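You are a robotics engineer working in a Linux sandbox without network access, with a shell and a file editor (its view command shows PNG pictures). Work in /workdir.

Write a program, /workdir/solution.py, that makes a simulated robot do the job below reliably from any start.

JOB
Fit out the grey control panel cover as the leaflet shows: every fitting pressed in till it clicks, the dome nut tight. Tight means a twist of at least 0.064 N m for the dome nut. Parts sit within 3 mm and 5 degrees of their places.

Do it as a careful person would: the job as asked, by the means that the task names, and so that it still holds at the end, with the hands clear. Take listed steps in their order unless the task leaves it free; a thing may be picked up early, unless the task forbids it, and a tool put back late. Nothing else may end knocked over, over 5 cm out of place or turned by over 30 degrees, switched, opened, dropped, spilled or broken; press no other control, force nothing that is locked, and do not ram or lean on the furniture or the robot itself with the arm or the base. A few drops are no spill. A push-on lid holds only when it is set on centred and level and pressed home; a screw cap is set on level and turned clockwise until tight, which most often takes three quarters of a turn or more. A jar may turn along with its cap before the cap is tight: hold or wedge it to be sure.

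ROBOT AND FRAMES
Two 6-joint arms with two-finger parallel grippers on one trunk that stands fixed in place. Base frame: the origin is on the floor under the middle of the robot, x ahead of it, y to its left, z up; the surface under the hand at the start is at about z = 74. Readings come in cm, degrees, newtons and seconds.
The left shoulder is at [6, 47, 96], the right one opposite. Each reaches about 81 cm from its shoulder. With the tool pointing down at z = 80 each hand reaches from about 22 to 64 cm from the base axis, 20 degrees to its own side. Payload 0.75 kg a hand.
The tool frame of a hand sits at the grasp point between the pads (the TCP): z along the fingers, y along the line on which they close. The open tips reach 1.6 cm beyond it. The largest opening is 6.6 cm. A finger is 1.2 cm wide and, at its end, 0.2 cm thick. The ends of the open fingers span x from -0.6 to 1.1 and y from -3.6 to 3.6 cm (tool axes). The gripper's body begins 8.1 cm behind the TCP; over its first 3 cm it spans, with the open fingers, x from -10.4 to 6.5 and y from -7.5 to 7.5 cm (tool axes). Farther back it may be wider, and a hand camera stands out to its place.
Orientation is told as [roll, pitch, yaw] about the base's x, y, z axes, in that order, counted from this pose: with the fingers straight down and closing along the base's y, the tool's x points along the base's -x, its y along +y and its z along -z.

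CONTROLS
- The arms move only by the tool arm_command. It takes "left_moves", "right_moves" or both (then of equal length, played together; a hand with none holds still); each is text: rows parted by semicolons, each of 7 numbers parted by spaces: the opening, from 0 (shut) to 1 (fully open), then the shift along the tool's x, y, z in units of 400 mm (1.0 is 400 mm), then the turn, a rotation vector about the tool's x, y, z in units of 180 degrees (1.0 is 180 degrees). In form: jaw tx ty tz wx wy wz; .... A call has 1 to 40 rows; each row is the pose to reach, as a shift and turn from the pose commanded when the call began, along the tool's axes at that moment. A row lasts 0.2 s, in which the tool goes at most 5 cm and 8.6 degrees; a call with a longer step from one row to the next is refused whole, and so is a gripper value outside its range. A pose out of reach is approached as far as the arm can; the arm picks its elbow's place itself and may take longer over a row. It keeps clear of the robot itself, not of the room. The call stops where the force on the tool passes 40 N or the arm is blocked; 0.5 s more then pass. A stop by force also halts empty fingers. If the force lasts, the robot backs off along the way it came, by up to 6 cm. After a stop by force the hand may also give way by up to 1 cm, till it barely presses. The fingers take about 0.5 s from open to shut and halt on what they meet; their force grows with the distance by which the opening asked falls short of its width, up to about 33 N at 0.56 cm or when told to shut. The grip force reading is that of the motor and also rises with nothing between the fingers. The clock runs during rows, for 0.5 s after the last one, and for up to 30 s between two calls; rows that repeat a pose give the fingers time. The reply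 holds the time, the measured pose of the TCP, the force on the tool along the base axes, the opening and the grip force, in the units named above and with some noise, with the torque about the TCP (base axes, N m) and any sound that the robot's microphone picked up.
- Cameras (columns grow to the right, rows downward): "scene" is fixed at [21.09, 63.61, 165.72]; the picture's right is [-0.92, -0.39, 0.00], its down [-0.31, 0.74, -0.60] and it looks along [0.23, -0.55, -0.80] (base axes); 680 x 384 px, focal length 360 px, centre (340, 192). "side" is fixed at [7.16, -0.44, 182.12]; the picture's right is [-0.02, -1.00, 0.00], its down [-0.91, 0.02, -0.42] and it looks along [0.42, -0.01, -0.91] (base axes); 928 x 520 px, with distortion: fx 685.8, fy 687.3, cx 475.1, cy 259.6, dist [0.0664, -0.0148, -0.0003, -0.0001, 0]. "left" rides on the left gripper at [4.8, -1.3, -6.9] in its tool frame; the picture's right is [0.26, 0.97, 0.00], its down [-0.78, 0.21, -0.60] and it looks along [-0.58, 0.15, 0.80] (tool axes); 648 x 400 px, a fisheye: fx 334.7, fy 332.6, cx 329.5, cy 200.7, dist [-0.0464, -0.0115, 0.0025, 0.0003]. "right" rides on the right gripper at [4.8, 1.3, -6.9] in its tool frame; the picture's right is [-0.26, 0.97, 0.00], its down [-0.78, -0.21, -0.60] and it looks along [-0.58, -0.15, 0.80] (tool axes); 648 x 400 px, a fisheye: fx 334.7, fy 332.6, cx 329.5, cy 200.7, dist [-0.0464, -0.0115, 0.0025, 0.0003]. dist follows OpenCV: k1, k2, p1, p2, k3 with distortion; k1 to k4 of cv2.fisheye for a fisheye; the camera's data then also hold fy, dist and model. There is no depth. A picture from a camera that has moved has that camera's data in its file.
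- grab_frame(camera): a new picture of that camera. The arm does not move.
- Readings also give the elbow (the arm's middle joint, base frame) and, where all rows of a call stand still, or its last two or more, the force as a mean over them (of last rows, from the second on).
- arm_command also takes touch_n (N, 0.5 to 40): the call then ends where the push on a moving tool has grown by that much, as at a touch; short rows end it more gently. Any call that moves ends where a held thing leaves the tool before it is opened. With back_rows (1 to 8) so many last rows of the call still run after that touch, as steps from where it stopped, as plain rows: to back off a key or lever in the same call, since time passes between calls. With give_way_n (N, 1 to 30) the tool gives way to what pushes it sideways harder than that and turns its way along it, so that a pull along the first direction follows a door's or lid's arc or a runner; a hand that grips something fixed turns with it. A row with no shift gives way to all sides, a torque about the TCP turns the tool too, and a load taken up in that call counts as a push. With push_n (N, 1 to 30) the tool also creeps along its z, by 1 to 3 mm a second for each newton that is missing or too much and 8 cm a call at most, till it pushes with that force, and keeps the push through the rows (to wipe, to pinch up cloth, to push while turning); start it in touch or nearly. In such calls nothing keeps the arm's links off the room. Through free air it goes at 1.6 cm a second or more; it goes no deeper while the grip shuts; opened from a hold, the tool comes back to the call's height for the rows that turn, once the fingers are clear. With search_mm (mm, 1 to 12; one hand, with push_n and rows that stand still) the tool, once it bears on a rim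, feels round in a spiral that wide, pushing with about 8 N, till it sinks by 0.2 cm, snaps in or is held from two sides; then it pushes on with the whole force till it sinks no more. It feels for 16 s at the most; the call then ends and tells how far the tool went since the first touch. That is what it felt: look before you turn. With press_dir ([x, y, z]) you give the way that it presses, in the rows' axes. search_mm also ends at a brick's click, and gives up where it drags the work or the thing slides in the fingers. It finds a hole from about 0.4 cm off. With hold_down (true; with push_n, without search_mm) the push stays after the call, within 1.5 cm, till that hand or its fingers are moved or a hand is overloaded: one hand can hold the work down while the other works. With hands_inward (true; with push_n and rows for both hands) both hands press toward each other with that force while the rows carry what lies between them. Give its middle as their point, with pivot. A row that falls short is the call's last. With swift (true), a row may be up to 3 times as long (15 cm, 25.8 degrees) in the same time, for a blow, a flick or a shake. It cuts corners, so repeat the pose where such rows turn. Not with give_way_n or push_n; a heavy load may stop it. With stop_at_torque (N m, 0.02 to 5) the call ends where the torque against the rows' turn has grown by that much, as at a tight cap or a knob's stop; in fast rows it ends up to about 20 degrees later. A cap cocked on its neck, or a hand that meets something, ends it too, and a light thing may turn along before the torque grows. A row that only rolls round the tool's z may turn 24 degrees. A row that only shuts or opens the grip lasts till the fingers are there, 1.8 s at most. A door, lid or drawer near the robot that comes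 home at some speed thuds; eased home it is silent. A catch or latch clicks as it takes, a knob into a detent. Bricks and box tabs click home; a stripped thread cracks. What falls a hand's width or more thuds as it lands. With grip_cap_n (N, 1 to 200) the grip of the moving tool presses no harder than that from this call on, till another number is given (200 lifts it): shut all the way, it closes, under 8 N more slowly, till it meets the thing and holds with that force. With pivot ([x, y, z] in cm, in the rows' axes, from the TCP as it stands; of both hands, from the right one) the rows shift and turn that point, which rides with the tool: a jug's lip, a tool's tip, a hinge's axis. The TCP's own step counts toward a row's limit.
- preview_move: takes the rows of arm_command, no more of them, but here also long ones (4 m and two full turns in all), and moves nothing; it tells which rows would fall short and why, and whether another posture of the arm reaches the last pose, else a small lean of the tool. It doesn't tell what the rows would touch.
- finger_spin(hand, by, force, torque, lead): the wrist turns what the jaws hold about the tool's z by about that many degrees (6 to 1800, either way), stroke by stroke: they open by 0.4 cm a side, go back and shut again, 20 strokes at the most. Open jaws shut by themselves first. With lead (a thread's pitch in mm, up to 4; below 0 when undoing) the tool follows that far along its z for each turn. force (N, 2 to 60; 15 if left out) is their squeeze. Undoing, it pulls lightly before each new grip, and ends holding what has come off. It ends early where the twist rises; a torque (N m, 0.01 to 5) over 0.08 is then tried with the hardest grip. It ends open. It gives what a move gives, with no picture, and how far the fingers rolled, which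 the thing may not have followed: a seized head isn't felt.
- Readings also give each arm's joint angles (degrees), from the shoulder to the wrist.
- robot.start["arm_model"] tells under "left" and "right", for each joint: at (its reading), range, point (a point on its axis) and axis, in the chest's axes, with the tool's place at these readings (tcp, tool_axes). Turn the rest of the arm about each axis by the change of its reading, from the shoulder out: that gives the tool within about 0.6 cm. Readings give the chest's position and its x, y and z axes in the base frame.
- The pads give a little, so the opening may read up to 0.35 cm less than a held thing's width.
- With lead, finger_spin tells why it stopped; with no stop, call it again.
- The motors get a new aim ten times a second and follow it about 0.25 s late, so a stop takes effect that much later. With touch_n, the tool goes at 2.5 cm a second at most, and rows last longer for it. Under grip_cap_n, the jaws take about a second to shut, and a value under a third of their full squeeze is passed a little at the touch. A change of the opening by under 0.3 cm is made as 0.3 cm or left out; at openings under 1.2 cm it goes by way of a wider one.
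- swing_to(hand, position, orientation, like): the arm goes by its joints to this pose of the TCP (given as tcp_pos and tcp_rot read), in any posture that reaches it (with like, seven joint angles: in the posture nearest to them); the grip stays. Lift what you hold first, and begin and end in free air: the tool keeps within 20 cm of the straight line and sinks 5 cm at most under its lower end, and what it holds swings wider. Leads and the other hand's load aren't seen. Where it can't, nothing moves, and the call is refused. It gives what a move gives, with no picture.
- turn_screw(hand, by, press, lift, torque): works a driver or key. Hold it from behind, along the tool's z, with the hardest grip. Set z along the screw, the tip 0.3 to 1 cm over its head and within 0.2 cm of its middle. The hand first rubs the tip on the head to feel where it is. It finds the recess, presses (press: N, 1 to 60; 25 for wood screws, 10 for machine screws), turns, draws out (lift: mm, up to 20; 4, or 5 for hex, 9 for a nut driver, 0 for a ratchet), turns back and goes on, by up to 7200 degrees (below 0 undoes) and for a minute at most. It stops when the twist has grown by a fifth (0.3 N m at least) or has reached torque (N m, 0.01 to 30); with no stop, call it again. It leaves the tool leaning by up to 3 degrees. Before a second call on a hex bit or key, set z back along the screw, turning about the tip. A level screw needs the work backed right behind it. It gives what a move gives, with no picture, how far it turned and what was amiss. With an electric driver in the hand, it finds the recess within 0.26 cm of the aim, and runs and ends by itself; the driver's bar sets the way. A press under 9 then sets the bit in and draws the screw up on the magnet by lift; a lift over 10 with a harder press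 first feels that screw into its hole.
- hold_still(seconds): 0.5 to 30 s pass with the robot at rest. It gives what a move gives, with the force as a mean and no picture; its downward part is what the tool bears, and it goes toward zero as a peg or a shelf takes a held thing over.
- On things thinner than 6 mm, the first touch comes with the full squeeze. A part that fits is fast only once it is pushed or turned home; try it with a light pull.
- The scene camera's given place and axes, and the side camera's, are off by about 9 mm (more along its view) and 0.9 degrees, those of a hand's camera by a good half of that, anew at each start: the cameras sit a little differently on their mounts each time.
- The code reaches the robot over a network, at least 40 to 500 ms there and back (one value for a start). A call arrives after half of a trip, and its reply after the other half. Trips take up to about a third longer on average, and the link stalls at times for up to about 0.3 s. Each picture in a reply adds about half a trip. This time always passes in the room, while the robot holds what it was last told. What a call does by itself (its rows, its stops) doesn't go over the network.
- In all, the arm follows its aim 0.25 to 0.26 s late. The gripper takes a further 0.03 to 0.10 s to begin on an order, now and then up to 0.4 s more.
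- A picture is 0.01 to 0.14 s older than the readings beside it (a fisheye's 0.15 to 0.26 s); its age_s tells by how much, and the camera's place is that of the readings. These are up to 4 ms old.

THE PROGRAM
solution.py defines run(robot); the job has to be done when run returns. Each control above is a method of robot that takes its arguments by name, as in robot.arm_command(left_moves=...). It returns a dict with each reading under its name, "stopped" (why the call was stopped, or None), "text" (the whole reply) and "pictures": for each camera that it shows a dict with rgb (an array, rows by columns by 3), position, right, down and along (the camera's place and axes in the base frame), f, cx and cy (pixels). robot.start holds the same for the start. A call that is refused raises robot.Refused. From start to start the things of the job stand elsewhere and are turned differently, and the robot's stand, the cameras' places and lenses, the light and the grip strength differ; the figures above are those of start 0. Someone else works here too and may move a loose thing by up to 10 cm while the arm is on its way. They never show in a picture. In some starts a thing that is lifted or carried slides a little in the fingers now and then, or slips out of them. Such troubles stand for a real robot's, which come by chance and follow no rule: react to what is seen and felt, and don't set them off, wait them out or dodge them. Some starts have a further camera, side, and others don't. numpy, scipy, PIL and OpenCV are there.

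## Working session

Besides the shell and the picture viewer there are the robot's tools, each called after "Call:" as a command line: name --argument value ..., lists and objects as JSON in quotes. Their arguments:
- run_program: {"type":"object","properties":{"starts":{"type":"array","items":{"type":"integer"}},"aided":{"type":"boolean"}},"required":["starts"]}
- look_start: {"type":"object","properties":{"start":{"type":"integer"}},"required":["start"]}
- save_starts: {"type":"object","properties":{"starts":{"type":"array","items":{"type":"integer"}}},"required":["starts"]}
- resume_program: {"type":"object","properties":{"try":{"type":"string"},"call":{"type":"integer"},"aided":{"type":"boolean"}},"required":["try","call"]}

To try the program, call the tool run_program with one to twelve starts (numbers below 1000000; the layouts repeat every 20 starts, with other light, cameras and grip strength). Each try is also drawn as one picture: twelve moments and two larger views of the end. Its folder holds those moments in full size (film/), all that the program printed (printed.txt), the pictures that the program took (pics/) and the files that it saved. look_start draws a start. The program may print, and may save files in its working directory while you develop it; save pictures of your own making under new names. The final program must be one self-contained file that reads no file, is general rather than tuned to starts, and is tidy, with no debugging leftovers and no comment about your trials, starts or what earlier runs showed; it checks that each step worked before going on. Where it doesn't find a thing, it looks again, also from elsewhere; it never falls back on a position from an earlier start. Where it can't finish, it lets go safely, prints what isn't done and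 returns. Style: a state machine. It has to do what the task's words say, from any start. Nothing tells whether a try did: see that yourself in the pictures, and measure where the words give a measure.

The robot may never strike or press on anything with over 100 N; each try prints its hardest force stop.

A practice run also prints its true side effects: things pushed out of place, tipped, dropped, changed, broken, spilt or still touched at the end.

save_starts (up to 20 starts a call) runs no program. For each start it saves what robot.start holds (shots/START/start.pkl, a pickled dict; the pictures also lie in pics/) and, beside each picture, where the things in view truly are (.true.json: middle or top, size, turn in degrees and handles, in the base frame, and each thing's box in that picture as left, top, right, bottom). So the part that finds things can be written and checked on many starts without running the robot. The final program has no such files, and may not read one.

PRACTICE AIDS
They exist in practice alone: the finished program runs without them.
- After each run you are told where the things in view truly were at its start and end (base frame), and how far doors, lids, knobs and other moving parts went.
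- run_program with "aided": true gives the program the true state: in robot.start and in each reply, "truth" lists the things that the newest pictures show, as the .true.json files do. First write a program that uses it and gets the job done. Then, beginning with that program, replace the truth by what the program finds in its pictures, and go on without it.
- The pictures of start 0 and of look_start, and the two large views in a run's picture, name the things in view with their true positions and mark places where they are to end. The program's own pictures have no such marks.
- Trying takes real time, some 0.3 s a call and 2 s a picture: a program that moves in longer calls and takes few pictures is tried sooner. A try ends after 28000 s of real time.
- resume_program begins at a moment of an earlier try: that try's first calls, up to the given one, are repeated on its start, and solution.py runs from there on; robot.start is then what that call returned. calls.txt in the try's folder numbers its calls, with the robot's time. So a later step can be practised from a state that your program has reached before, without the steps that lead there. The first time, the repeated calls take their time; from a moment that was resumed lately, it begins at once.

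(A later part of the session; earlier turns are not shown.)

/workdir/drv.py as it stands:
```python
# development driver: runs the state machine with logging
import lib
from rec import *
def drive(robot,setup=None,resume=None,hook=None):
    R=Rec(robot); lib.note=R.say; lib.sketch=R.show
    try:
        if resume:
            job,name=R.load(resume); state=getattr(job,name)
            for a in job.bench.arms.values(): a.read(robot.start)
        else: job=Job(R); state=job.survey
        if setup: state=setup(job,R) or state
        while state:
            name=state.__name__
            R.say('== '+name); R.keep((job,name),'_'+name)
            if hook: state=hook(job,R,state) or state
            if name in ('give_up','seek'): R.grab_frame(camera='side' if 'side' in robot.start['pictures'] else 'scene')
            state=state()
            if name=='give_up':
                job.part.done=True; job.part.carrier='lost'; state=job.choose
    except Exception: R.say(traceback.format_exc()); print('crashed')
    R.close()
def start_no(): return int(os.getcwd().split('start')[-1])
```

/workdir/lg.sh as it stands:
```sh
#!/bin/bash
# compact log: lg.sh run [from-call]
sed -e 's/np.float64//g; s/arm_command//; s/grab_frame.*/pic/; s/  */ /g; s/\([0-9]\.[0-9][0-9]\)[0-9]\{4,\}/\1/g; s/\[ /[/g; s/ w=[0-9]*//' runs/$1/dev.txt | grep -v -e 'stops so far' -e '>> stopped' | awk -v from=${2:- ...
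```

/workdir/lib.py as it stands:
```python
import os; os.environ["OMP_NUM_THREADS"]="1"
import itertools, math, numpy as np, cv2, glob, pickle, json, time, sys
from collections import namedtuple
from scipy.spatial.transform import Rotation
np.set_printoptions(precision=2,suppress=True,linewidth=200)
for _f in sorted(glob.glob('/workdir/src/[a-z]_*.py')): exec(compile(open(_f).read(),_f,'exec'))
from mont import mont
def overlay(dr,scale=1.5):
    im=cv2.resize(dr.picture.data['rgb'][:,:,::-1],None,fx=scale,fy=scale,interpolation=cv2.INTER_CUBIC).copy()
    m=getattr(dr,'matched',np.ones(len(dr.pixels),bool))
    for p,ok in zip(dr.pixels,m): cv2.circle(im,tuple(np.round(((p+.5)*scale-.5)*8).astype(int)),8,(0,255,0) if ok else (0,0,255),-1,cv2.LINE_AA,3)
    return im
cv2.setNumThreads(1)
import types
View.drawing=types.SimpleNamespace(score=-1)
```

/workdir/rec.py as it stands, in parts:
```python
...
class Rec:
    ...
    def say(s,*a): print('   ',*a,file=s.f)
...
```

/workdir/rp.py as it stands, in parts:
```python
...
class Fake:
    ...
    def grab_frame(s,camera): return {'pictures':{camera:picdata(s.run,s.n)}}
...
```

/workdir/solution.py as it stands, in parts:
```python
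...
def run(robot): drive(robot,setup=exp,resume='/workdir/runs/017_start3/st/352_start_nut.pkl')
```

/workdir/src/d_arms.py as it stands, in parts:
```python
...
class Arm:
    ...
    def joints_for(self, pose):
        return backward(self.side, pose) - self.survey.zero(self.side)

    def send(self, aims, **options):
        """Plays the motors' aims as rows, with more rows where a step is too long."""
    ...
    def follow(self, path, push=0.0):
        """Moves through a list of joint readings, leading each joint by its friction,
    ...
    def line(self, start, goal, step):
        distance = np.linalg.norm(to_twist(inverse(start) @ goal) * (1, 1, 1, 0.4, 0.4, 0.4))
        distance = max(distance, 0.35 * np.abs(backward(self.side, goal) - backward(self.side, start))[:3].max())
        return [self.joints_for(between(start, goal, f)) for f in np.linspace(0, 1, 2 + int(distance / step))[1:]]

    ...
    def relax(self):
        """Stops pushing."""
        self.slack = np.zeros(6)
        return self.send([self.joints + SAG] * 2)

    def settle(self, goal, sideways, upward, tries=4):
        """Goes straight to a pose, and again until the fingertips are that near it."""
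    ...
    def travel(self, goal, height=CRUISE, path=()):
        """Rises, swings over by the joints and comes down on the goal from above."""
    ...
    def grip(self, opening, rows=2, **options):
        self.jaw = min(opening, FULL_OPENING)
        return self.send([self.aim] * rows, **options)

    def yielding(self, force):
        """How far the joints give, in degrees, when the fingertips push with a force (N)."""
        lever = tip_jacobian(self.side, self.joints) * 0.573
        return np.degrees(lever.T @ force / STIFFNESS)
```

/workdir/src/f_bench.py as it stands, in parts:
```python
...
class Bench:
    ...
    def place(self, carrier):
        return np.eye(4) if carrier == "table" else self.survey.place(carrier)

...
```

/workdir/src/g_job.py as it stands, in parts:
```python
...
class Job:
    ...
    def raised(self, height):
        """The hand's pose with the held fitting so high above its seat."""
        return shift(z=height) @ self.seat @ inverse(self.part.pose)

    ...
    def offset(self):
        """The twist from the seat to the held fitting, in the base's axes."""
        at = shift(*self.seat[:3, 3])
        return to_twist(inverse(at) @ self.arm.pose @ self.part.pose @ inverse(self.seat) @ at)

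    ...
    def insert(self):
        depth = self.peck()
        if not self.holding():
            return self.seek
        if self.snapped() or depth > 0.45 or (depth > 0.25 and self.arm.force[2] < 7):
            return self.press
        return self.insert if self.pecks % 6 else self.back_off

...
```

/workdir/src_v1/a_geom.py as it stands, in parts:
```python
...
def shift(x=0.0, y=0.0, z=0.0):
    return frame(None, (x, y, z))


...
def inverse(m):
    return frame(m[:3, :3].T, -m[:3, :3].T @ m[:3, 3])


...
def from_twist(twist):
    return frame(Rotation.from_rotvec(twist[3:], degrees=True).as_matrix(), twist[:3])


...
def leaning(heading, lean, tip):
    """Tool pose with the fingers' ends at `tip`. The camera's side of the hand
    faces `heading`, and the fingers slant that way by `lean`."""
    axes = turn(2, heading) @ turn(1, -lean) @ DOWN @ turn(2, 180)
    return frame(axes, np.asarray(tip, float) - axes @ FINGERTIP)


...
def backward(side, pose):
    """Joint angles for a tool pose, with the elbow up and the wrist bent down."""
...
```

```bash
cd /workdir; cat > build.py <<'EOF'
# joins src/ into one file without the development lines
import glob,re,sys,ast
head='''"""Fits out the control panel cover as its leaflet shows.

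The hand cameras find the two parts boards, the cover and each fitting by laying
drawn outlines on their pictures. A state machine (Job) then takes the fittings in
the leaflet's order, feels each into its hole, presses it in until it clicks, and
screws the dome nut tight.
"""

import itertools
import math
from collections import namedtuple

import cv2
import numpy as np
from scipy.spatial.transform import Rotation
'''
tail='''def run(robot):
    state = Job(robot).survey
    while state is not None:
        state = state()
'''
parts=[head]
for f in sorted(glob.glob('/workdir/src/[a-z]_*.py')):
    parts.append(''.join(l for l in open(f) if not l.rstrip().endswith('# dev')).strip('\n')+'\n')
parts.append(tail)
text='\n\n'.join(parts)
ast.parse(text)
assert 'note(' not in text and 'sketch(' not in text and '# dev' not in text
open(sys.argv[1] if len(sys.argv)>1 else '/workdir/final.py','w').write(text)
print(len(text.splitlines()),'lines')
EOF
python3 build.py; python3 -m pyflakes final.py 2>&1 | head; W=170 ./lg.sh 017_start3 350 385 | head -90
```

```text
1584 lines
python3.13: No module named pyflakes
#350 t=713.8 l rows 1 p[48.06, 14.28, 84.01] F[1.56, -0.83, 4.22] w2.62 g18
#351 t=713.8 pic
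 held 0.87 [0.1 0. 0.01 0.02 0.13 -0.01]
 cover 0.75 surprise 0.7
 vs survey [0.05 0.03 -0.01 -0.02 -0.06 0.02] change [-0.13 -0.14 -0.01]
#352 t=715.7 l rows 3 p[47.97, 14.2, 83.28] F[-5.9, 4.6, 3.3] w2.62 g18
 == start_nut
#353 t=716.9 l rows 2 p[48.15, 14.08, 83.24] F[8.7, -7.2, 1.1] w2.62 g18
 above [0.03 0.01 1.26 0.18 -0.14 0.02]
#354 t=719.3 l rows 8 p[48.17, 14.04, 82.48] F[2.8, -2.6, 7.4] w2.62 g17
 landed [0.05 -0.03 0.5 0.18 -0.15 0.03] [2.8 -2.6 7.4]
 == screw
#355 t=724.8 {'stop_at_torque': 0.13} l rows 24 p[48.33, 14.22, 82.37] F[-1.0, 2.1, 4.5] w2.62 g18
 turned 240 [-0.13 -0.06 0.39] [-1. 2.1 4.5] [0.17, 0.2, 0.06] 2.62 []
 == regrip
#356 t=725.9 l rows 2 p[48.34, 14.21, 82.37] F[-2.3, 2.5, -2.6] w2.62 g18
#357 t=727.1 l rows 2 p[48.35, 14.2, 82.39] F[-2.1, 1.78, -2.32] w3.82 g0
#358 t=731.0 l rows 15 p[48.39, 14.15, 82.45] F[6.6, -5.5, -0.2] w3.82 g0
#359 t=732.5 l rows 2 p[48.25, 14.12, 82.47] F[-2.84, 1.79, -0.37] w2.46 g18
 regrip [-0.1 0.04 0.49] 2.46
#360 t=733.6 l rows 2 p[48.27, 14.12, 82.46] F[2.7, -2.1, 4.2] w2.46 g18
 == screw
#361 t=740.4 {'stop_at_torque': 0.13} l rows 30 p[48.32, 14.22, 82.34] F[5.2, -3.3, 2.9] w2.44 g17
 turned 540 [-0.14 -0.06 0.36] [5.2 -3.3 2.9] [0.12, 0.3, 0.06] 2.44 []
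 == regrip
#362 t=741.6 l rows 2 p[48.31, 14.22, 82.38] F[0.3, 0.0, -0.8] w2.42 g17
#363 t=743.0 l rows 2 p[48.33, 14.21, 82.39] F[-0.93, 0.63, -1.43] w3.83 g0
#364 t=746.7 l rows 15 p[48.37, 14.19, 82.47] F[4.9, -4.8, -1.0] w3.83 g0
#365 t=748.9 l rows 2 p[48.28, 14.13, 82.49] F[-0.61, 0.33, -0.28] w2.53 g16
 regrip [-0.07 0.05 0.51] 2.53
#366 t=750.1 l rows 2 p[48.29, 14.13, 82.48] F[4.3, -3.7, 5.4] w2.53 g17
 == screw
#367 t=756.8 {'stop_at_torque': 0.13} l rows 30 p[48.41, 14.23, 82.35] F[5.4, -3.5, 3.7] w2.53 g17
 >> heard: pop
 turned 839 [-0.05 -0.05 0.37] [5.4 -3.5 3.7] [0.17, 0.29, 0.05] 2.53 ['pop']
 == regrip
#368 t=758.0 l rows 2 p[48.43, 14.22, 82.48] F[3.4, -3.4, 0.9] w2.53 g16
#369 t=759.4 l rows 2 p[48.46, 14.2, 82.5] F[0.72, -0.62, -0.48] w3.83 g0
#370 t=763.1 l rows 15 p[48.54, 14.18, 82.56] F[-2.8, 2.6, -1.2] w3.83 g0
#371 t=765.1 l rows 2 p[48.43, 14.01, 82.58] F[-1.05, 0.29, -0.12] w2.53 g17
 regrip [0.08 -0.07 0.6 ] 2.53
#372 t=766.3 l rows 2 p[48.4, 14.03, 82.55] F[5.4, -4.5, 3.2] w2.53 g16
 == screw
#373 t=777.9 {'stop_at_torque': 0.13} l rows 40 p[48.41, 14.44, 82.44] F[-11.2, 8.2, 3.4] w2.47 g15
#374 t=780.6 {'stop_at_torque': 0.13} l rows 10 p[48.7, 14.52, 82.38] F[1.4, -1.3, 0.6] w2.26 g15 STOP stopped in row 8 (left hand): the torque grew by the amount asked; 
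 turned 1118 [0.27 0.17 0.4 ] [1.4 -1.3 0.6] [0.06, 0.1, -0.06] 2.26 ['pop']
 == tighten
#375 t=782.2 l rows 4 p[48.7, 14.52, 82.38] F[2.03, -0.98, 0.75] w2.26 g14
 twist 0.03 lag 0.90 moved 0.30
#376 t=783.9 l rows 4 p[48.71, 14.52, 82.38] F[2.36, -1.72, 0.87] w2.26 g15
 twist 0.02 lag 0.88 moved 1.23
#377 t=785.5 l rows 4 p[48.71, 14.51, 82.38] F[1.91, -1.75, 0.82] w2.26 g14
 twist 0.01 lag 0.75 moved 1.33
#378 t=787.6 l rows 4 p[48.73, 14.5, 82.37] F[4.58, -3.68, 1.05] w2.26 g17
 twist 0.06 lag 1.07 moved 0.87
#379 t=789.1 l rows 4 p[48.73, 14.51, 82.39] F[-6.21, 4.57, -0.08] w2.23 g16
 twist 0.1 lag 1.36 moved 0.91
#380 t=790.8 l rows 4 p[48.74, 14.49, 82.41] F[-1.43, 1.16, 0.63] w2.21 g16
 twist 0.13 lag 1.50 moved 1.06
 == regrip
#381 t=791.9 l rows 2 p[48.74, 14.49, 82.41] F[0.8, 0.2, 0.3] w2.21 g15
#382 t=793.2 l rows 2 p[48.74, 14.49, 82.41] F[0.83, -0.67, 0.14] w3.82 g0
#383 t=797.0 l rows 15 p[48.71, 14.44, 82.38] F[-0.1, 0.8, -1.0] w3.82 g0
#384 t=799.1 l rows 2 p[48.48, 14.13, 82.37] F[-0.25, -0.95, 0.02] w2.47 g17
 regrip [0.09 0.01 0.39] 2.47
#385 t=800.3 l rows 2 p[48.47, 14.14, 82.35] F[5.3, -6.0, 6.7] w2.47 g17
 == screw
```

```bash
cd /workdir; grep -n "start_nut" runs/015_start9/dev.txt runs/016*/dev.txt | head -20; W=170 ./lg.sh 015_start9 | tail -70 | head -70
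```

```text
#49 t=108.8 {'stop_at_torque': 0.12} l rows 14 p[48.12, 13.69, 82.51] F[-3.33, 2.65, 4.91] w2.45 g33
 turn q5 141.6 lag 0.24 off [0.03 0.04 0.47] Fz 4.91 T 0.06 w 2.45
#50 t=109.8 l rows 2 p[48.17, 13.69, 82.51] F[8.3, -6.6, 3.9] w2.45 g33
#51 t=111.0 l rows 2 p[48.18, 13.68, 82.55] F[-3.72, 2.91, -0.69] w3.86 g0
 open q5 141.7 lag -0.09 off [0.09 0.03 0.51] Fz -0.69 T 0.03 w 3.86
#52 t=119.5 l rows 40 p[48.25, 13.68, 82.65] F[-3.3, 2.1, -1.1] w3.86 g0
 back q5 -158.0 lag -0.36 off [0.19 0.08 0.61] Fz -1.1 T -0.11 w 3.86
#53 t=119.5 pic
#54 t=120.8 l rows 2 p[48.08, 13.48, 82.64] F[-0.61, -0.03, -0.61] w2.58 g33
 regrip q5 -158.1 lag -0.27 off [0.02 -0.12 0.6 ] Fz -0.61 T 0.03 w 2.58
#55 t=121.8 l rows 2 p[48.09, 13.48, 82.63] F[5.3, -5.2, 6.4] w2.58 g34
#56 t=125.9 {'stop_at_torque': 0.12} l rows 14 p[48.01, 13.47, 82.6] F[0.8, -1.32, 7.73] w2.58 g33
 turn q5 -98.6 lag 0.24 off [0. -0.13 0.56] Fz 7.73 T 0.08 w 2.58
#57 t=129.3 {'stop_at_torque': 0.12} l rows 14 p[47.94, 13.57, 82.57] F[-0.58, 0.23, 6.95] w2.58 g33
 turn q5 -38.2 lag -0.13 off [-0.05 -0.08 0.53] Fz 6.95 T -0.01 w 2.58
#58 t=134.3 {'stop_at_torque': 0.12} l rows 14 p[48.01, 13.68, 82.54] F[-1.38, 1.09, 5.46] w2.58 g33
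 turn q5 21.6 lag 0.06 off [-0. -0.01 0.5 ] Fz 5.46 T 0.02 w 2.58
#59 t=137.6 {'stop_at_torque': 0.12} l rows 14 p[48.1, 13.7, 82.51] F[-0.07, -0.32, 4.65] w2.58 g33
 turn q5 81.5 lag 0.16 off [0.04 0.01 0.47] Fz 4.65 T 0.0 w 2.58
#60 t=141.8 {'stop_at_torque': 0.12} l rows 14 p[48.08, 13.65, 82.48] F[-1.31, 0.42, 3.38] w2.58 g33
 turn q5 141.5 lag 0.13 off [-0.01 0.01 0.44] Fz 3.38 T 0.01 w 2.58
#61 t=142.7 l rows 2 p[48.11, 13.65, 82.48] F[8.0, -6.3, 0.6] w2.58 g33
#62 t=143.9 l rows 2 p[48.17, 13.62, 82.51] F[7.74, -5.94, -0.36] w3.78 g0
 open q5 141.5 lag 0.05 off [0.09 -0.03 0.47] Fz -0.36 T 0.03 w 3.78
#63 t=152.5 l rows 40 p[48.21, 13.59, 82.56] F[-2.1, 1.5, -0.6] w3.78 g0
 back q5 -157.9 lag -0.56 off [0.16 -0.01 0.52] Fz -0.6 T -0.03 w 3.78
#64 t=152.5 pic
#65 t=153.7 l rows 2 p[48.15, 13.51, 82.55] F[-0.32, -0.29, -0.1] w2.41 g33
 regrip q5 -158.3 lag -0.22 off [0.1 -0.09 0.51] Fz -0.1 T 0.04 w 2.41
#66 t=154.7 l rows 2 p[48.14, 13.52, 82.54] F[6.4, -5.6, 6.3] w2.41 g33
#67 t=158.8 {'stop_at_torque': 0.12} l rows 14 p[47.98, 13.52, 82.51] F[6.02, -5.72, 8.95] w2.41 g33
 turn q5 -98.4 lag -0.15 off [-0.03 -0.07 0.47] Fz 8.95 T 0.0 w 2.41
#68 t=163.4 {'stop_at_torque': 0.12} l rows 14 p[47.92, 13.69, 82.47] F[-9.02, 7.35, 4.36] w2.41 g34
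 turn q5 -38.5 lag 0.00 off [-0.07 0.06 0.43] Fz 4.36 T 0.01 w 2.41
#69 t=168.4 {'stop_at_torque': 0.12} l rows 14 p[48.04, 13.84, 82.45] F[-1.21, 0.92, 7.1] w2.41 g33
 turn q5 20.8 lag 0.70 off [0.02 0.15 0.41] Fz 7.1 T 0.15 w 2.41
#70 t=169.7 {'stop_at_torque': 0.12} l rows 14 p[48.03, 13.85, 82.45] F[0.6, 0.2, 1.3] w2.41 g33 STOP stopped in row 4 (left hand): the torque grew by the amount asked; t
 turn q5 28.2 lag 0.00 off [0.01 0.16 0.41] Fz 1.3 T -0.1 w 2.41
#71 t=170.8 l rows 3 p[48.02, 13.85, 82.45] F[1.39, -1.14, 1.62] w2.41 g33
 tight q5 28.2 lag 1.04 off [-0.01 0.17 0.41] Fz 1.62 T 0.03 w 2.41
#72 t=172.0 l rows 3 p[48.02, 13.85, 82.45] F[2.26, -2.03, 1.04] w2.39 g33
 tight q5 28.5 lag 1.74 off [-0.01 0.17 0.41] Fz 1.04 T 0.1 w 2.39
#73 t=173.1 l rows 3 p[48.02, 13.85, 82.45] F[2.51, -2.67, 1.08] w2.39 g33
 tight q5 29.0 lag 2.23 off [-0.01 0.16 0.41] Fz 1.08 T 0.13 w 2.39
#74 t=174.3 l rows 3 p[48.02, 13.85, 82.45] F[2.94, -2.44, 1.19] w2.39 g33
 tight q5 30.1 lag 2.12 off [-0.01 0.16 0.41] Fz 1.19 T 0.14 w 2.39
#75 t=175.4 l rows 3 p[48.02, 13.85, 82.45] F[2.86, -2.88, 1.32] w2.39 g33
 tight q5 30.4 lag 2.81 off [-0.01 0.16 0.41] Fz 1.32 T 0.23 w 2.39
#76 t=176.6 l rows 3 p[48.03, 13.86, 82.45] F[2.93, -3.41, 1.2] w2.39 g33
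 tight q5 30.7 lag 3.46 off [0. 0.17 0.41] Fz 1.2 T 0.37 w 2.39
#77 t=177.8 l rows 3 p[48.03, 13.87, 82.45] F[2.73, -3.14, 1.63] w2.41 g33
 tight q5 31.4 lag 3.81 off [-0. 0.17 0.41] Fz 1.63 T 0.46 w 2.41
#78 t=178.9 l rows 3 p[48.03, 13.88, 82.44] F[2.48, -3.3, 1.78] w2.41 g33
 tight q5 32.2 lag 3.99 off [-0.01 0.18 0.4 ] Fz 1.78 T 0.51 w 2.41
#79 t=180.1 l rows 3 p[48.03, 13.88, 82.44] F[2.76, -2.95, 1.88] w2.41 g33
 tight q5 32.5 lag 4.69 off [-0. 0.18 0.4 ] Fz 1.88 T 0.6 w 2.41
#80 t=181.3 l rows 3 p[48.03, 13.89, 82.44] F[2.45, -2.88, 1.72] w2.41 g33
 tight q5 33.3 lag 4.87 off [-0. 0.19 0.4 ] Fz 1.72 T 0.61 w 2.41
#81 t=182.4 l rows 3 p[48.06, 13.9, 82.45] F[2.23, -2.83, 1.98] w2.43 g33
 tight q5 34.8 lag 4.42 off [0.02 0.2 0.41] Fz 1.98 T 0.54 w 2.43
#82 t=183.6 l rows 3 p[48.06, 13.91, 82.45] F[-5.27, 3.14, 1.2] w2.43 g33
 tight q5 35.5 lag 4.71 off [0.03 0.21 0.41] Fz 1.2 T 0.58 w 2.43
#83 t=184.7 l rows 3 p[48.06, 13.93, 82.45] F[1.76, -2.07, 2.52] w2.43 g33
 tight q5 37.1 lag 4.11 off [0.02 0.23 0.41] Fz 2.52 T 0.53 w 2.43
#84 t=185.9 l rows 3 p[48.06, 13.95, 82.46] F[1.35, -1.82, 1.25] w2.45 g33
 tight q5 38.1 lag 4.13 off [0.02 0.25 0.42] Fz 1.25 T 0.53 w 2.45
#85 t=186.8 l rows 2 p[48.05, 13.95, 82.46] F[0.2, -0.2, 0.0] w2.45 g33
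#86 t=188.0 l rows 2 p[48.05, 13.95, 82.46] F[1.1, -0.52, -0.07] w3.86 g0
#87 t=189.4 l rows 4 p[48.0, 14.03, 84.7] F[2.7, -1.2, -6.6] w3.86 g0
#88 t=189.4 pic
```

```bash
cd /workdir; grep -l finger_spin runs/*/dev.txt; for r in $(grep -l finger_spin runs/*/dev.txt | cut -d/ -f2); do echo "--- $r"; W=330 ./lg.sh $r | grep -A4 finger_spin | head -24; done
```

```text
runs/009_start9/dev.txt
--- 009_start9
#33 t=94.0 finger_spin {'hand': 'left', 'by': 1080, 'torque': 0.1, 'lead': 1.5} l rows 1 p[47.83, 13.7, 81.9] F[1.3, 0.5, 0.3] w2.56 g13 STOP the arm has no room for the strokes
 >> fingers rolled: 164.0
 >> strokes: 6
 spun [-0.02 0.09 0.08 0.28 0.86 -153.97]
#34 t=142.2 finger_spin {'hand': 'left', 'by': 1080, 'torque': 0.1, 'lead': 1.5} l rows 1 p[47.9, 13.72, 82.26] F[1.3, -0.9, -0.4] w2.45 g13 STOP the arm has no room for the strokes
 >> fingers rolled: 125.0
 >> strokes: 4
 spun [0.04 0.12 0.45 -0.92 1.03 -148.2 ]
#35 t=170.7 finger_spin {'hand': 'left', 'by': 1080, 'torque': 0.1, 'lead': 1.5} l rows 1 p[47.98, 13.73, 82.11] F[1.3, -1.0, 0.2] w2.43 g16 STOP it has come off its thread and is still held
 >> heard: pop
 >> fingers rolled: 160.0
 >> strokes: 3
 spun [0.15 0.24 0.3 -0.56 1.15 -127.29]
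```

```bash
cd /workdir; cat > nutx.py <<'EOF'
from drv import *
def gl(rep):
    for t in rep.get('truth',[]):
        if 'gland' in t['name']: return t['centre'][2],t['yaw'],t['tilt']
class X:
    def __init__(s,job,R): s.job,s.R,s.arm=job,R,job.arm; s.turned=0
    def st(s,tag,rep):
        a=s.arm
        s.R.say('EXP',tag,'%.0f'%s.turned,s.job.offset()[:3],'Fz %.0f'%a.force[2],'T %.2f'%rep['left_wrist_torque'][2],'lag %.1f'%(a.aim[5]-a.joints[5]),a.sounds,gl(rep),'w',a.opening,'g',rep['left_grasp_force'],'STOP' if rep['stopped'] else '')
        return rep
    def land(s,push=8):
        a=s.arm; a.grip(0,grip_cap_n=200)
        a.settle(s.job.raised(1.25),0.08,0.2,3)
        s.st('land',a.follow(a.line(a.pose,s.job.raised(0.4),0.15),push=push)); s.push=push
    def stroke(s,step=10,to=150,sink=0.0,**kw):
        a=s.arm; q=a.joints[5]; ang=np.arange(step,to-q+1e-6,step)
        down=a.joints_for(shift(z=-1)@a.pose)-a.joints
        rep=a.send([a.aim+ROLL*x+down*sink*x/360 for x in ang],**kw); s.turned+=a.joints[5]-q
        return s.st('stroke',rep)
    def ease(s,push=2):
        a=s.arm; a.slack=np.zeros(6)
        s.st('ease',a.send([a.joints+SAG+a.yielding((0,0,-push))]*2))
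    def back(s,by=300,w=3.8):
        a=s.arm; a.grip(w); s.st('back',a.send([a.aim-ROLL*by]*2))
EOF
cat > solution.py <<'EOF'
import sys; sys.path.insert(0,'/workdir')
from nutx import *
def exp(job,R):
    x=X(job,R); a=job.arm
    x.land(8); x.stroke(sink=.15); x.ease(3)
    for k in range(4):
        x.back(); x.st('span',a.grip(2.5))
        if k==2:
            for to in range(-90,151,60): x.stroke(10,to)
        else: x.stroke()
        R.grab_frame(camera='left')
    return lambda: None
def run(robot): drive(robot,setup=exp,resume='/workdir/runs/017_start3/st/352_start_nut.pkl')
EOF
```

```text
(no output)
```

Call:
resume_program --try "017_start3" --call 352 --aided true

```text
start 3: the program ran to its end; ended at 789 s after 30 calls; force stops 1, the hardest at 60 N; side effects: cv nut is still touched; picture: runs/021_start3/film.png
truly, at the start (base frame, cm): stop collar middle [55.8, -36.5, 76.2], turned -83.0 degrees; display bezel middle [59.7, 42.8, 76.2], turned -92.0 degrees; vent grille middle [59.3, 32.3, 76.2], turned -92.0 degrees; vent grille middle [62.3, -23.4, 76.2], turned -83.0 degrees; lamp lens middle [55.2, -22.8, 76.4], turned -83.0 degrees; lamp lens middle [52.3, 31.0, 76.4], turned -92.0 degrees; lamp lens middle [52.5, 36.5, 76.4], turned -92.0 degrees; push key middle [47.0, 32.2, 76.2], turned -92.0 degrees; push key middle [50.1, -24.4, 76.2], turned -83.0 degrees; rubber grommet middle [52.7, 43.5, 76.2], turned -92.0 degrees; rubber grommet middle [55.9, -28.7, 76.2], turned -83.0 degrees; cable gland middle [46.8, 38.7, 76.5], turned -92.0 degrees; push rivet middle [42.0, 31.9, 76.0], turned -92.0 degrees; push rivet middle [42.0, 36.9, 76.0], turned -92.0 degrees; push rivet middle [45.0, -24.5,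 76.0], turned -83.0 degrees; push rivet middle [45.6, -29.4, 76.0], turned -83.0 degrees
truly, at the end (base frame, cm): stop collar middle [48.2, -4.1, 79.2], turned -87.0 degrees; display bezel middle [58.8, 4.9, 79.2], turned -90.0 degrees; vent grille middle [58.8, 14.4, 79.2], turned -89.0 degrees; vent grille middle [58.8, -4.6, 79.2], turned -90.0 degrees; lamp lens middle [52.8, 9.4, 79.4], turned -30.0 degrees; lamp lens middle [52.8, 4.9, 79.4], turned -109.0 degrees; lamp lens middle [52.8, 0.4, 79.4], turned -130.0 degrees; push key middle [47.2, 7.5, 79.2], turned -89.0 degrees; push key middle [47.2, 2.3, 79.2], turned -90.0 degrees; rubber grommet middle [53.4, 18.4, 79.3], turned -118.0 degrees; rubber grommet middle [53.4, -8.6, 79.3], turned -73.0 degrees; cable gland middle [48.3, 13.8, 79.8], turned -91.0 degrees; push rivet middle [61.2, 19.7, 79.1], turned -99.0 degrees; push rivet middle [45.6, 19.7, 79.1], turned -110.0 degrees; push rivet middle [61.2, -9.9, 79.1], turned -59.0 degrees; push rivet middle [45.6, -9.9, 79.1], turned -60.0 degrees
```

```bash
cd /workdir; grep -h -e EXP -e Trace -A0 runs/021_start3/dev.txt | sed 's/  */ /g'; ls runs/021_start3/pics
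```

```text
 EXP land 0 [ 0.08 -0.03 0.48] Fz 17 T 0.06 lag 0.0 [] (79.6, -90.0, 0) w 2.59 g 28.0 
--
 EXP stroke 240 [-0.08 -0.1 0.4 ] Fz 13 T 0.04 lag 0.3 [] (79.6, -90.0, 0) w 2.59 g 27.7 
--
 EXP ease 240 [-0.18 -0.03 0.41] Fz 0 T -0.01 lag -0.2 [] (79.6, -90.0, 0) w 2.59 g 27.5 
--
 EXP back 240 [0.1 0.05 0.39] Fz 1 T -0.01 lag -0.3 [] (79.6, -90.0, 0) w 3.79 g 0.0 
--
 EXP span 240 [-0.03 -0.03 0.38] Fz 0 T 0.00 lag -0.2 [] (79.6, -90.0, 0) w 2.53 g 1.0 
--
 EXP stroke 539 [-0.15 -0.04 0.45] Fz 0 T 0.03 lag 0.3 ['pop'] (79.8, -92.0, 1) w 2.54 g 1.1 
--
 EXP back 539 [0.07 0.05 0.43] Fz 0 T 0.02 lag -0.1 ['pop'] (79.7, -91.0, 0) w 3.84 g 0.1 
--
 EXP span 539 [ 0.05 -0. 0.42] Fz 1 T 0.00 lag -0.1 ['pop'] (79.7, -91.0, 1) w 2.64 g 7.2 
--
 EXP stroke 839 [-0.11 -0.02 0.38] Fz 1 T 0.07 lag 0.2 ['pop'] (79.8, -90.0, 3) w 2.63 g 5.5 
--
 EXP back 839 [0.05 0.15 0.37] Fz 0 T -0.06 lag -0.3 ['pop'] (79.7, -89.0, 0) w 3.82 g 0.2 
--
 EXP span 839 [-0.01 0.07 0.36] Fz 1 T 0.03 lag -0.3 ['pop'] (79.7, -90.0, 1) w 2.62 g 3.2 
--
 EXP stroke 898 [ 0.02 -0.08 0.37] Fz 1 T -0.01 lag 0.0 ['pop'] (79.7, -90.0, 2) w 2.42 g 25.5 STOP
--
 EXP stroke 957 [ 0.01 -0.09 0.32] Fz 4 T 0.05 lag 0.8 ['pop'] (79.7, -90.0, 2) w 2.42 g 25.3 
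--
 EXP stroke 1017 [ 0.04 -0.17 0.31] Fz 3 T -0.01 lag 0.3 ['pop'] (79.7, -90.0, 2) w 2.42 g 25.2 
--
 EXP stroke 1077 [-0.06 -0.11 0.29] Fz -2 T 0.06 lag 0.8 ['pop'] (79.7, -91.0, 2) w 2.42 g 25.4 
--
 EXP stroke 1136 [0.3 0.18 0.39] Fz -2 T 0.28 lag 1.7 ['pop'] (79.8, -91.0, 5) w 2.18 g 18.9 
--
 EXP back 1136 [-0.13 -0.08 0.39] Fz 1 T -0.05 lag -0.2 ['pop'] (79.7, -90.0, 0) w 3.84 g 0.1 
--
 EXP span 1136 [-0.12 -0.09 0.37] Fz 1 T 0.03 lag -0.2 ['pop'] (79.7, -90.0, 0) w 2.48 g 9.3 
--
 EXP stroke 1320 [-2.44 -0.06 0.7 ] Fz 3 T 0.02 lag 0.0 ['pop'] (79.8, -91.0, 9) w 2.42 g 0.1 STOP
414_left.json
414_left.png
420_left.json
420_left.png
429_left.json
429_left.png
434_left.json
434_left.png
```

```bash
cd /workdir; W=330 ./lg.sh 021_start3 | grep -v EXP | sed -n '1,60p'; python3 - <<'EOF'
import cv2,numpy as np
ims=[cv2.resize(cv2.imread('runs/021_start3/pics/%d_left.png'%n)[150:400,200:500],None,fx=2,fy=2,interpolation=cv2.INTER_CUBIC) for n in (414,420,429,434)]
cv2.imwrite('v/a.png',np.vstack([np.hstack(ims[:2]),np.hstack(ims[2:])]))
EOF
```

```text
#353 t=716.9 {'grip_cap_n': 200} l rows 2 p[47.98, 14.21, 83.26] F[-4.79, 4.52, 2.59] w2.59 g27
#354 t=718.0 l rows 2 p[48.1, 14.1, 83.2] F[-0.6, -0.3, 0.6] w2.59 g27
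#355 t=720.8 l rows 10 p[48.2, 14.05, 82.46] F[6.4, -5.1, 17.3] w2.59 g28
#356 t=729.6 l rows 40 p[48.33, 14.27, 82.39] F[-6.3, 5.0, 12.2] w2.59 g28
#357 t=732.0 l rows 8 p[48.37, 14.18, 82.38] F[-6.4, 6.1, 12.6] w2.59 g28
#358 t=733.1 l rows 2 p[48.28, 14.24, 82.39] F[-6.8, 5.6, 0.1] w2.59 g28
#359 t=734.4 l rows 2 p[48.38, 14.16, 82.55] F[-10.15, 7.72, -0.25] w3.79 g0
#360 t=738.2 l rows 15 p[48.44, 14.13, 82.37] F[7.5, -5.7, 0.8] w3.79 g0
#361 t=739.5 l rows 2 p[48.31, 14.05, 82.36] F[-3.13, 2.0, 0.0] w2.53 g1
#362 t=746.3 l rows 30 p[48.31, 14.23, 82.43] F[-3.5, 3.5, 0.3] w2.54 g1
 >> heard: pop
#363 t=746.3 pic
#364 t=747.8 l rows 2 p[48.33, 14.21, 82.44] F[-6.75, 5.52, -0.07] w3.84 g0
#365 t=751.5 l rows 15 p[48.41, 14.13, 82.41] F[-0.8, -0.8, 0.1] w3.84 g0
#366 t=752.9 l rows 2 p[48.39, 14.08, 82.4] F[0.65, -0.66, 1.21] w2.64 g7
#367 t=759.7 l rows 30 p[48.35, 14.25, 82.36] F[5.2, -3.7, 0.6] w2.63 g6
#368 t=759.7 pic
#369 t=761.4 l rows 2 p[48.39, 14.24, 82.33] F[2.55, -1.94, -0.11] w3.82 g0
#370 t=765.1 l rows 15 p[48.39, 14.23, 82.35] F[-1.4, 1.0, 0.2] w3.82 g0
#371 t=766.5 l rows 2 p[48.33, 14.15, 82.34] F[0.58, -0.81, 0.57] w2.62 g3
#372 t=768.8 l rows 6 p[48.15, 13.99, 82.35] F[1.1, -0.2, 1.3] w2.42 g26 STOP stopped in row 6 (left hand): the held thing left the tool; the commanded pose is now the measured one
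#373 t=770.7 l rows 6 p[48.03, 14.16, 82.31] F[0.9, -0.1, 3.7] w2.42 g25
#374 t=772.7 l rows 6 p[48.16, 14.29, 82.29] F[3.0, -1.1, 3.1] w2.42 g25
#375 t=774.7 l rows 6 p[48.28, 14.35, 82.27] F[-6.2, 7.3, -1.7] w2.42 g25
#376 t=776.8 l rows 6 p[48.74, 14.47, 82.37] F[0.8, 1.3, -2.2] w2.18 g19
#377 t=776.8 pic
#378 t=778.4 l rows 2 p[48.35, 14.07, 82.39] F[0.98, -1.01, -0.61] w3.84 g0
#379 t=782.2 l rows 15 p[48.22, 14.0, 82.37] F[8.4, -6.3, 1.1] w3.84 g0
#380 t=783.5 l rows 2 p[48.23, 13.99, 82.35] F[9.23, -6.73, 1.32] w2.48 g9
#381 t=788.3 l rows 30 p[45.84, 14.33, 82.73] F[-1.3, -0.4, 3.4] w2.42 g0 STOP stopped in row 21 (left hand): the force on the tool passed its limit at 60 N (the readings are from after the stop); the commanded pose is now the measured one
#382 t=788.3 pic
 == <lambda>
```

View /workdir/v/a.png

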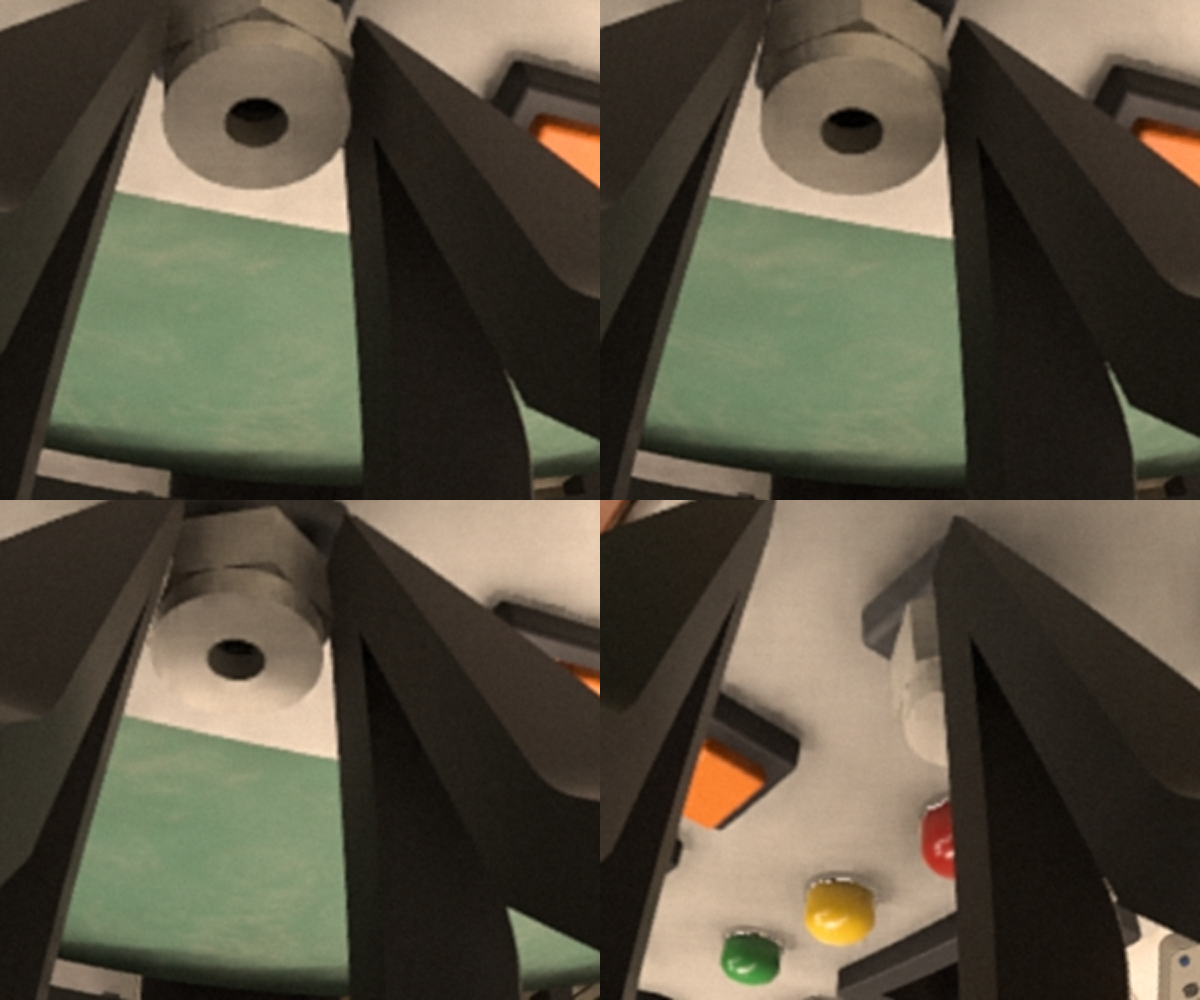

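```bash
cd /workdir; cat > solution.py <<'EOF'
import sys; sys.path.insert(0,'/workdir')
from nutx import *
def exp(job,R):
    x=X(job,R); a=job.arm
    hand=job.raised(0.0)
    a.travel(shift(-12,6,-5.5)@hand); a.grip(4.0)
    g=[p for p in job.bench.parts if p.kind=='gland'][0]
    seat=job.bench.place('cover')@g.seat
    goal=min((seat@leaning(h,0,(0,0,0.3)) for h in (0,90,180,270)),key=lambda p:abs(backward('left',p)[5]))
    a.travel(shift(z=3)@goal); a.settle(goal,.1,.1,3); x.st('grip',a.grip(0,grip_cap_n=200))
    piv=shift(*seat[:3,3])
    def test(tag,tw,n):
        a.relax(); rest=a.aim; p0=a.pose; q0=a.joints_for(p0); k=len(a.sounds)
        for i in range(1,n+1):
            q=a.joints_for(piv@from_twist(np.array(tw,float)*i)@inverse(piv)@p0)
            rep=a.send([rest+q-q0]*3)
            R.say('EXP',tag,i,'F',a.force,'T',rep['left_wrist_torque'],'lag',a.aim-a.joints-SAG,gl(rep),a.sounds)
            if len(a.sounds)>k: break
        a.send([rest]*2)
        if a.sounds[-1:]==['pop']:
            for f in (8,16,24):
                x.st('press %d'%f,a.send([rest+a.yielding((0,0,-f))]*3))
                if a.sounds[-1]=='snap': break
            a.send([rest]*2)
        a.relax(); a.grip(4); a.settle(goal,.1,.1,2); x.st('regrip',a.grip(0))
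    test('twist',(0,0,0,0,0,-0.7),6)
    test('tiltx',(0,0,0,0.4,0,0),6)
    test('tilty',(0,0,0,0,0.4,0),6)
    test('pull',(0,0,.15,0,0,0),6)
    return lambda: None
def run(robot): drive(robot,setup=exp,resume='/workdir/runs/017_start3/st/352_start_nut.pkl')
EOF
```

```text
(no output)
```

Call:
resume_program --try "017_start3" --call 352 --aided true

```text
start 3: the program ran to its end; ended at 796 s after 56 calls; force stops 0; side effects: cv gland is still touched; picture: runs/022_start3/film.png
truly, at the start (base frame, cm): stop collar middle [55.8, -36.5, 76.2], turned -83.0 degrees; display bezel middle [59.7, 42.8, 76.2], turned -92.0 degrees; vent grille middle [59.3, 32.3, 76.2], turned -92.0 degrees; vent grille middle [62.3, -23.4, 76.2], turned -83.0 degrees; lamp lens middle [55.2, -22.8, 76.4], turned -83.0 degrees; lamp lens middle [52.3, 31.0, 76.4], turned -92.0 degrees; lamp lens middle [52.5, 36.5, 76.4], turned -92.0 degrees; push key middle [47.0, 32.2, 76.2], turned -92.0 degrees; push key middle [50.1, -24.4, 76.2], turned -83.0 degrees; rubber grommet middle [52.7, 43.5, 76.2], turned -92.0 degrees; rubber grommet middle [55.9, -28.7, 76.2], turned -83.0 degrees; cable gland middle [46.8, 38.7, 76.5], turned -92.0 degrees; push rivet middle [42.0, 31.9, 76.0], turned -92.0 degrees; push rivet middle [42.0, 36.9, 76.0], turned -92.0 degrees; push rivet middle [45.0, -24.5, 76.0], turned -83.0 degrees; push rivet middle [45.6, -29.4, 76.0], turned -83.0 degrees
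truly, at the end (base frame, cm): stop collar middle [48.1, -4.0, 79.2], turned -89.0 degrees; display bezel middle [58.7, 5.0, 79.2], turned -90.0 degrees; vent grille middle [58.7, 14.5, 79.2], turned -89.0 degrees; vent grille middle [58.7, -4.5, 79.2], turned -90.0 degrees; lamp lens middle [52.7, 9.5, 79.4], turned -30.0 degrees; lamp lens middle [52.7, 5.0, 79.4], turned -109.0 degrees; lamp lens middle [52.7, 0.5, 79.4], turned -130.0 degrees; push key middle [47.1, 7.6, 79.2], turned -89.0 degrees; push key middle [47.1, 2.4, 79.2], turned -90.0 degrees; rubber grommet middle [53.3, 18.5, 79.3], turned -118.0 degrees; rubber grommet middle [53.3, -8.5, 79.3], turned -73.0 degrees; cable gland middle [48.1, 14.0, 79.6], turned -90.0 degrees; push rivet middle [61.1, 19.8, 79.1], turned -99.0 degrees; push rivet middle [45.5, 19.8, 79.1], turned -110.0 degrees; push rivet middle [61.1, -9.8, 79.1], turned -59.0 degrees; push rivet middle [45.5, -9.8, 79.1], turned -60.0 degrees
```

```bash
cd /workdir; grep -h -e EXP -e Error runs/022_start3/dev.txt | sed 's/  */ /g'
```

```text
 EXP grip 0 [ 0.55 -0.04 -0.7 ] Fz -2 T 0.01 lag -0.1 [] (79.6, -90.0, 0) w 2.5 g 28.2 
 EXP twist 1 F [-5.62 4.08 -0.04] T [-0.18, -0.25, 0.07] lag [ 0.01 0.07 -0.16 -0.06 0.17 0.63] (79.6, -90.0, 0) []
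 EXP twist 2 F [-6.4 5.35 -0.51] T [-0.22, -0.32, 0.13] lag [-0.02 0.03 -0.08 -0.01 0.05 1.18] (79.6, -90.0, 0) []
 EXP twist 3 F [ 2.87 -2.15 -0.19] T [0.31, 0.19, 0.29] lag [-0.06 0.02 -0.08 -0.01 0.05 1.75] (79.6, -90.0, 0) []
 EXP twist 4 F [-11.69 8.18 0.05] T [-0.17, -0.4, 0.31] lag [-0.07 0.01 -0.01 -0.05 -0.15 2.14] (79.6, -90.0, 0) []
 EXP twist 5 F [ 2.45 -2.5 -0.22] T [0.3, 0.16, 0.41] lag [-0.08 -0. 0.01 -0.06 -0.14 2.44] (79.6, -90.0, 0) []
 EXP twist 6 F [ 2.59 -3.22 -0.16] T [0.31, 0.15, 0.44] lag [-0.11 0.03 -0.09 0.02 -0.02 2.98] (79.6, -90.0, 0) []
 EXP regrip 0 [ 0.53 -0.01 -0.8 ] Fz -1 T 0.01 lag -0.1 [] (79.6, -90.0, 0) w 2.5 g 27.8 
 EXP tiltx 1 F [ 0.38 -0.66 0.26] T [-0.38, 0.07, 0.04] lag [-0.06 0.23 -0.45 0.19 0.49 -0.13] (79.6, -90.0, 0) []
 EXP tiltx 2 F [-7.56 5.75 -0.15] T [-0.54, -0.32, 0.03] lag [-0.07 0.51 -0.76 0.31 0.38 -0.09] (79.7, -90.0, 0) []
 EXP tiltx 3 F [-13.49 10.49 -0.02] T [-0.54, -0.2, -0.02] lag [-0.12 0.65 -0.89 0.47 0.5 -0.09] (79.7, -90.0, 0) []
 EXP tiltx 4 F [-14.82 11.36 -0.07] T [-0.6, -0.16, 0.0] lag [-0.21 0.81 -1.15 0.71 0.78 -0.27] (79.8, -90.0, 1) []
 EXP tiltx 5 F [-15.21 12.06 -1.13] T [-0.67, -0.17, -0.02] lag [-0.12 0.66 -0.61 0.3 0.27 -0.16] (79.9, -90.0, 1) []
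 EXP tiltx 6 F [-14.63 11.86 -1.6 ] T [-0.66, -0.24, 0.01] lag [-0.18 0.67 -0.54 0.43 0.18 -0.38] (79.9, -90.0, 1) []
 EXP regrip 0 [ 0.43 0.01 -0.95] Fz -1 T 0.01 lag 0.2 [] (79.6, -90.0, 0) w 2.5 g 27.9 
 EXP tilty 1 F [-4.56 3.44 0.22] T [-0.12, -0.18, -0.01] lag [ 0.11 0.29 -0.54 -0.26 0.56 0.2 ] (79.6, -90.0, 0) []
 EXP tilty 2 F [-11.83 8.6 -0.1 ] T [-0.09, -0.41, 0.02] lag [ 0.18 0.41 -0.52 -0.21 0.33 0.44] (79.7, -90.0, 1) []
 EXP tilty 3 F [-13.47 10.03 -2.21] T [-0.15, -0.42, 0.0] lag [ 0.08 0.5 -0.42 -0.17 0.05 0.33] (79.8, -90.0, 1) []
 EXP tilty 4 F [-12.9 9.74 -2.45] T [-0.16, -0.42, -0.01] lag [ 0.19 0.77 -0.92 -0.43 0.6 0.52] (79.8, -90.0, 1) []
 EXP tilty 5 F [-15.27 11.35 -0.87] T [-0.18, -0.57, -0.02] lag [ 0.11 0.57 -0.45 -0.4 0.24 0.31] (79.9, -90.0, 1) []
 EXP tilty 6 F [-14.59 10.78 -1.56] T [-0.12, -0.59, 0.0] lag [ 0.09 0.77 -0.68 -0.39 0.39 0.28] (79.9, -90.0, 1) []
 EXP regrip 0 [ 0.55 -0.11 -0.64] Fz -2 T -0.03 lag 0.2 [] (79.6, -90.0, 0) w 2.5 g 27.7 
 EXP pull 1 F [ 7.85 -5.75 0.06] T [0.18, 0.21, -0.01] lag [-0.01 -0.13 -0.1 0. 0.23 0.09] (79.6, -90.0, 0) []
 EXP pull 2 F [ 6.91 -5.82 -0.11] T [0.09, 0.14, -0.02] lag [-0. -0.24 -0.2 0. 0.43 0.1 ] (79.6, -90.0, 0) []
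 EXP pull 3 F [ 6.41 -4.85 0.09] T [0.02, -0.05, 0.03] lag [ 0. -0.34 -0.3 0. 0.64 0.11] (79.6, -90.0, 0) []
 EXP pull 4 F [ 5.35 -4.47 -0.77] T [-0.16, -0.29, 0.02] lag [ 0.01 -0.41 -0.46 0. 0.86 0.11] (79.6, -90.0, 0) []
 EXP pull 5 F [ 7.25 -5.17 -1.03] T [-0.21, -0.32, 0.0] lag [-0.02 -0.52 -0.52 0.06 0.96 0.06] (79.6, -90.0, 0) []
 EXP pull 6 F [-1.38 1.04 -2.17] T [-0.27, -0.35, 0.0] lag [-0.02 -0.64 -0.6 -0.02 0.73 0.08] (79.6, -90.0, 0) []
 EXP regrip 0 [ 0.46 -0.02 -0.87] Fz 5 T 0.02 lag 0.2 [] (79.6, -90.0, 0) w 2.5 g 28.6 
```

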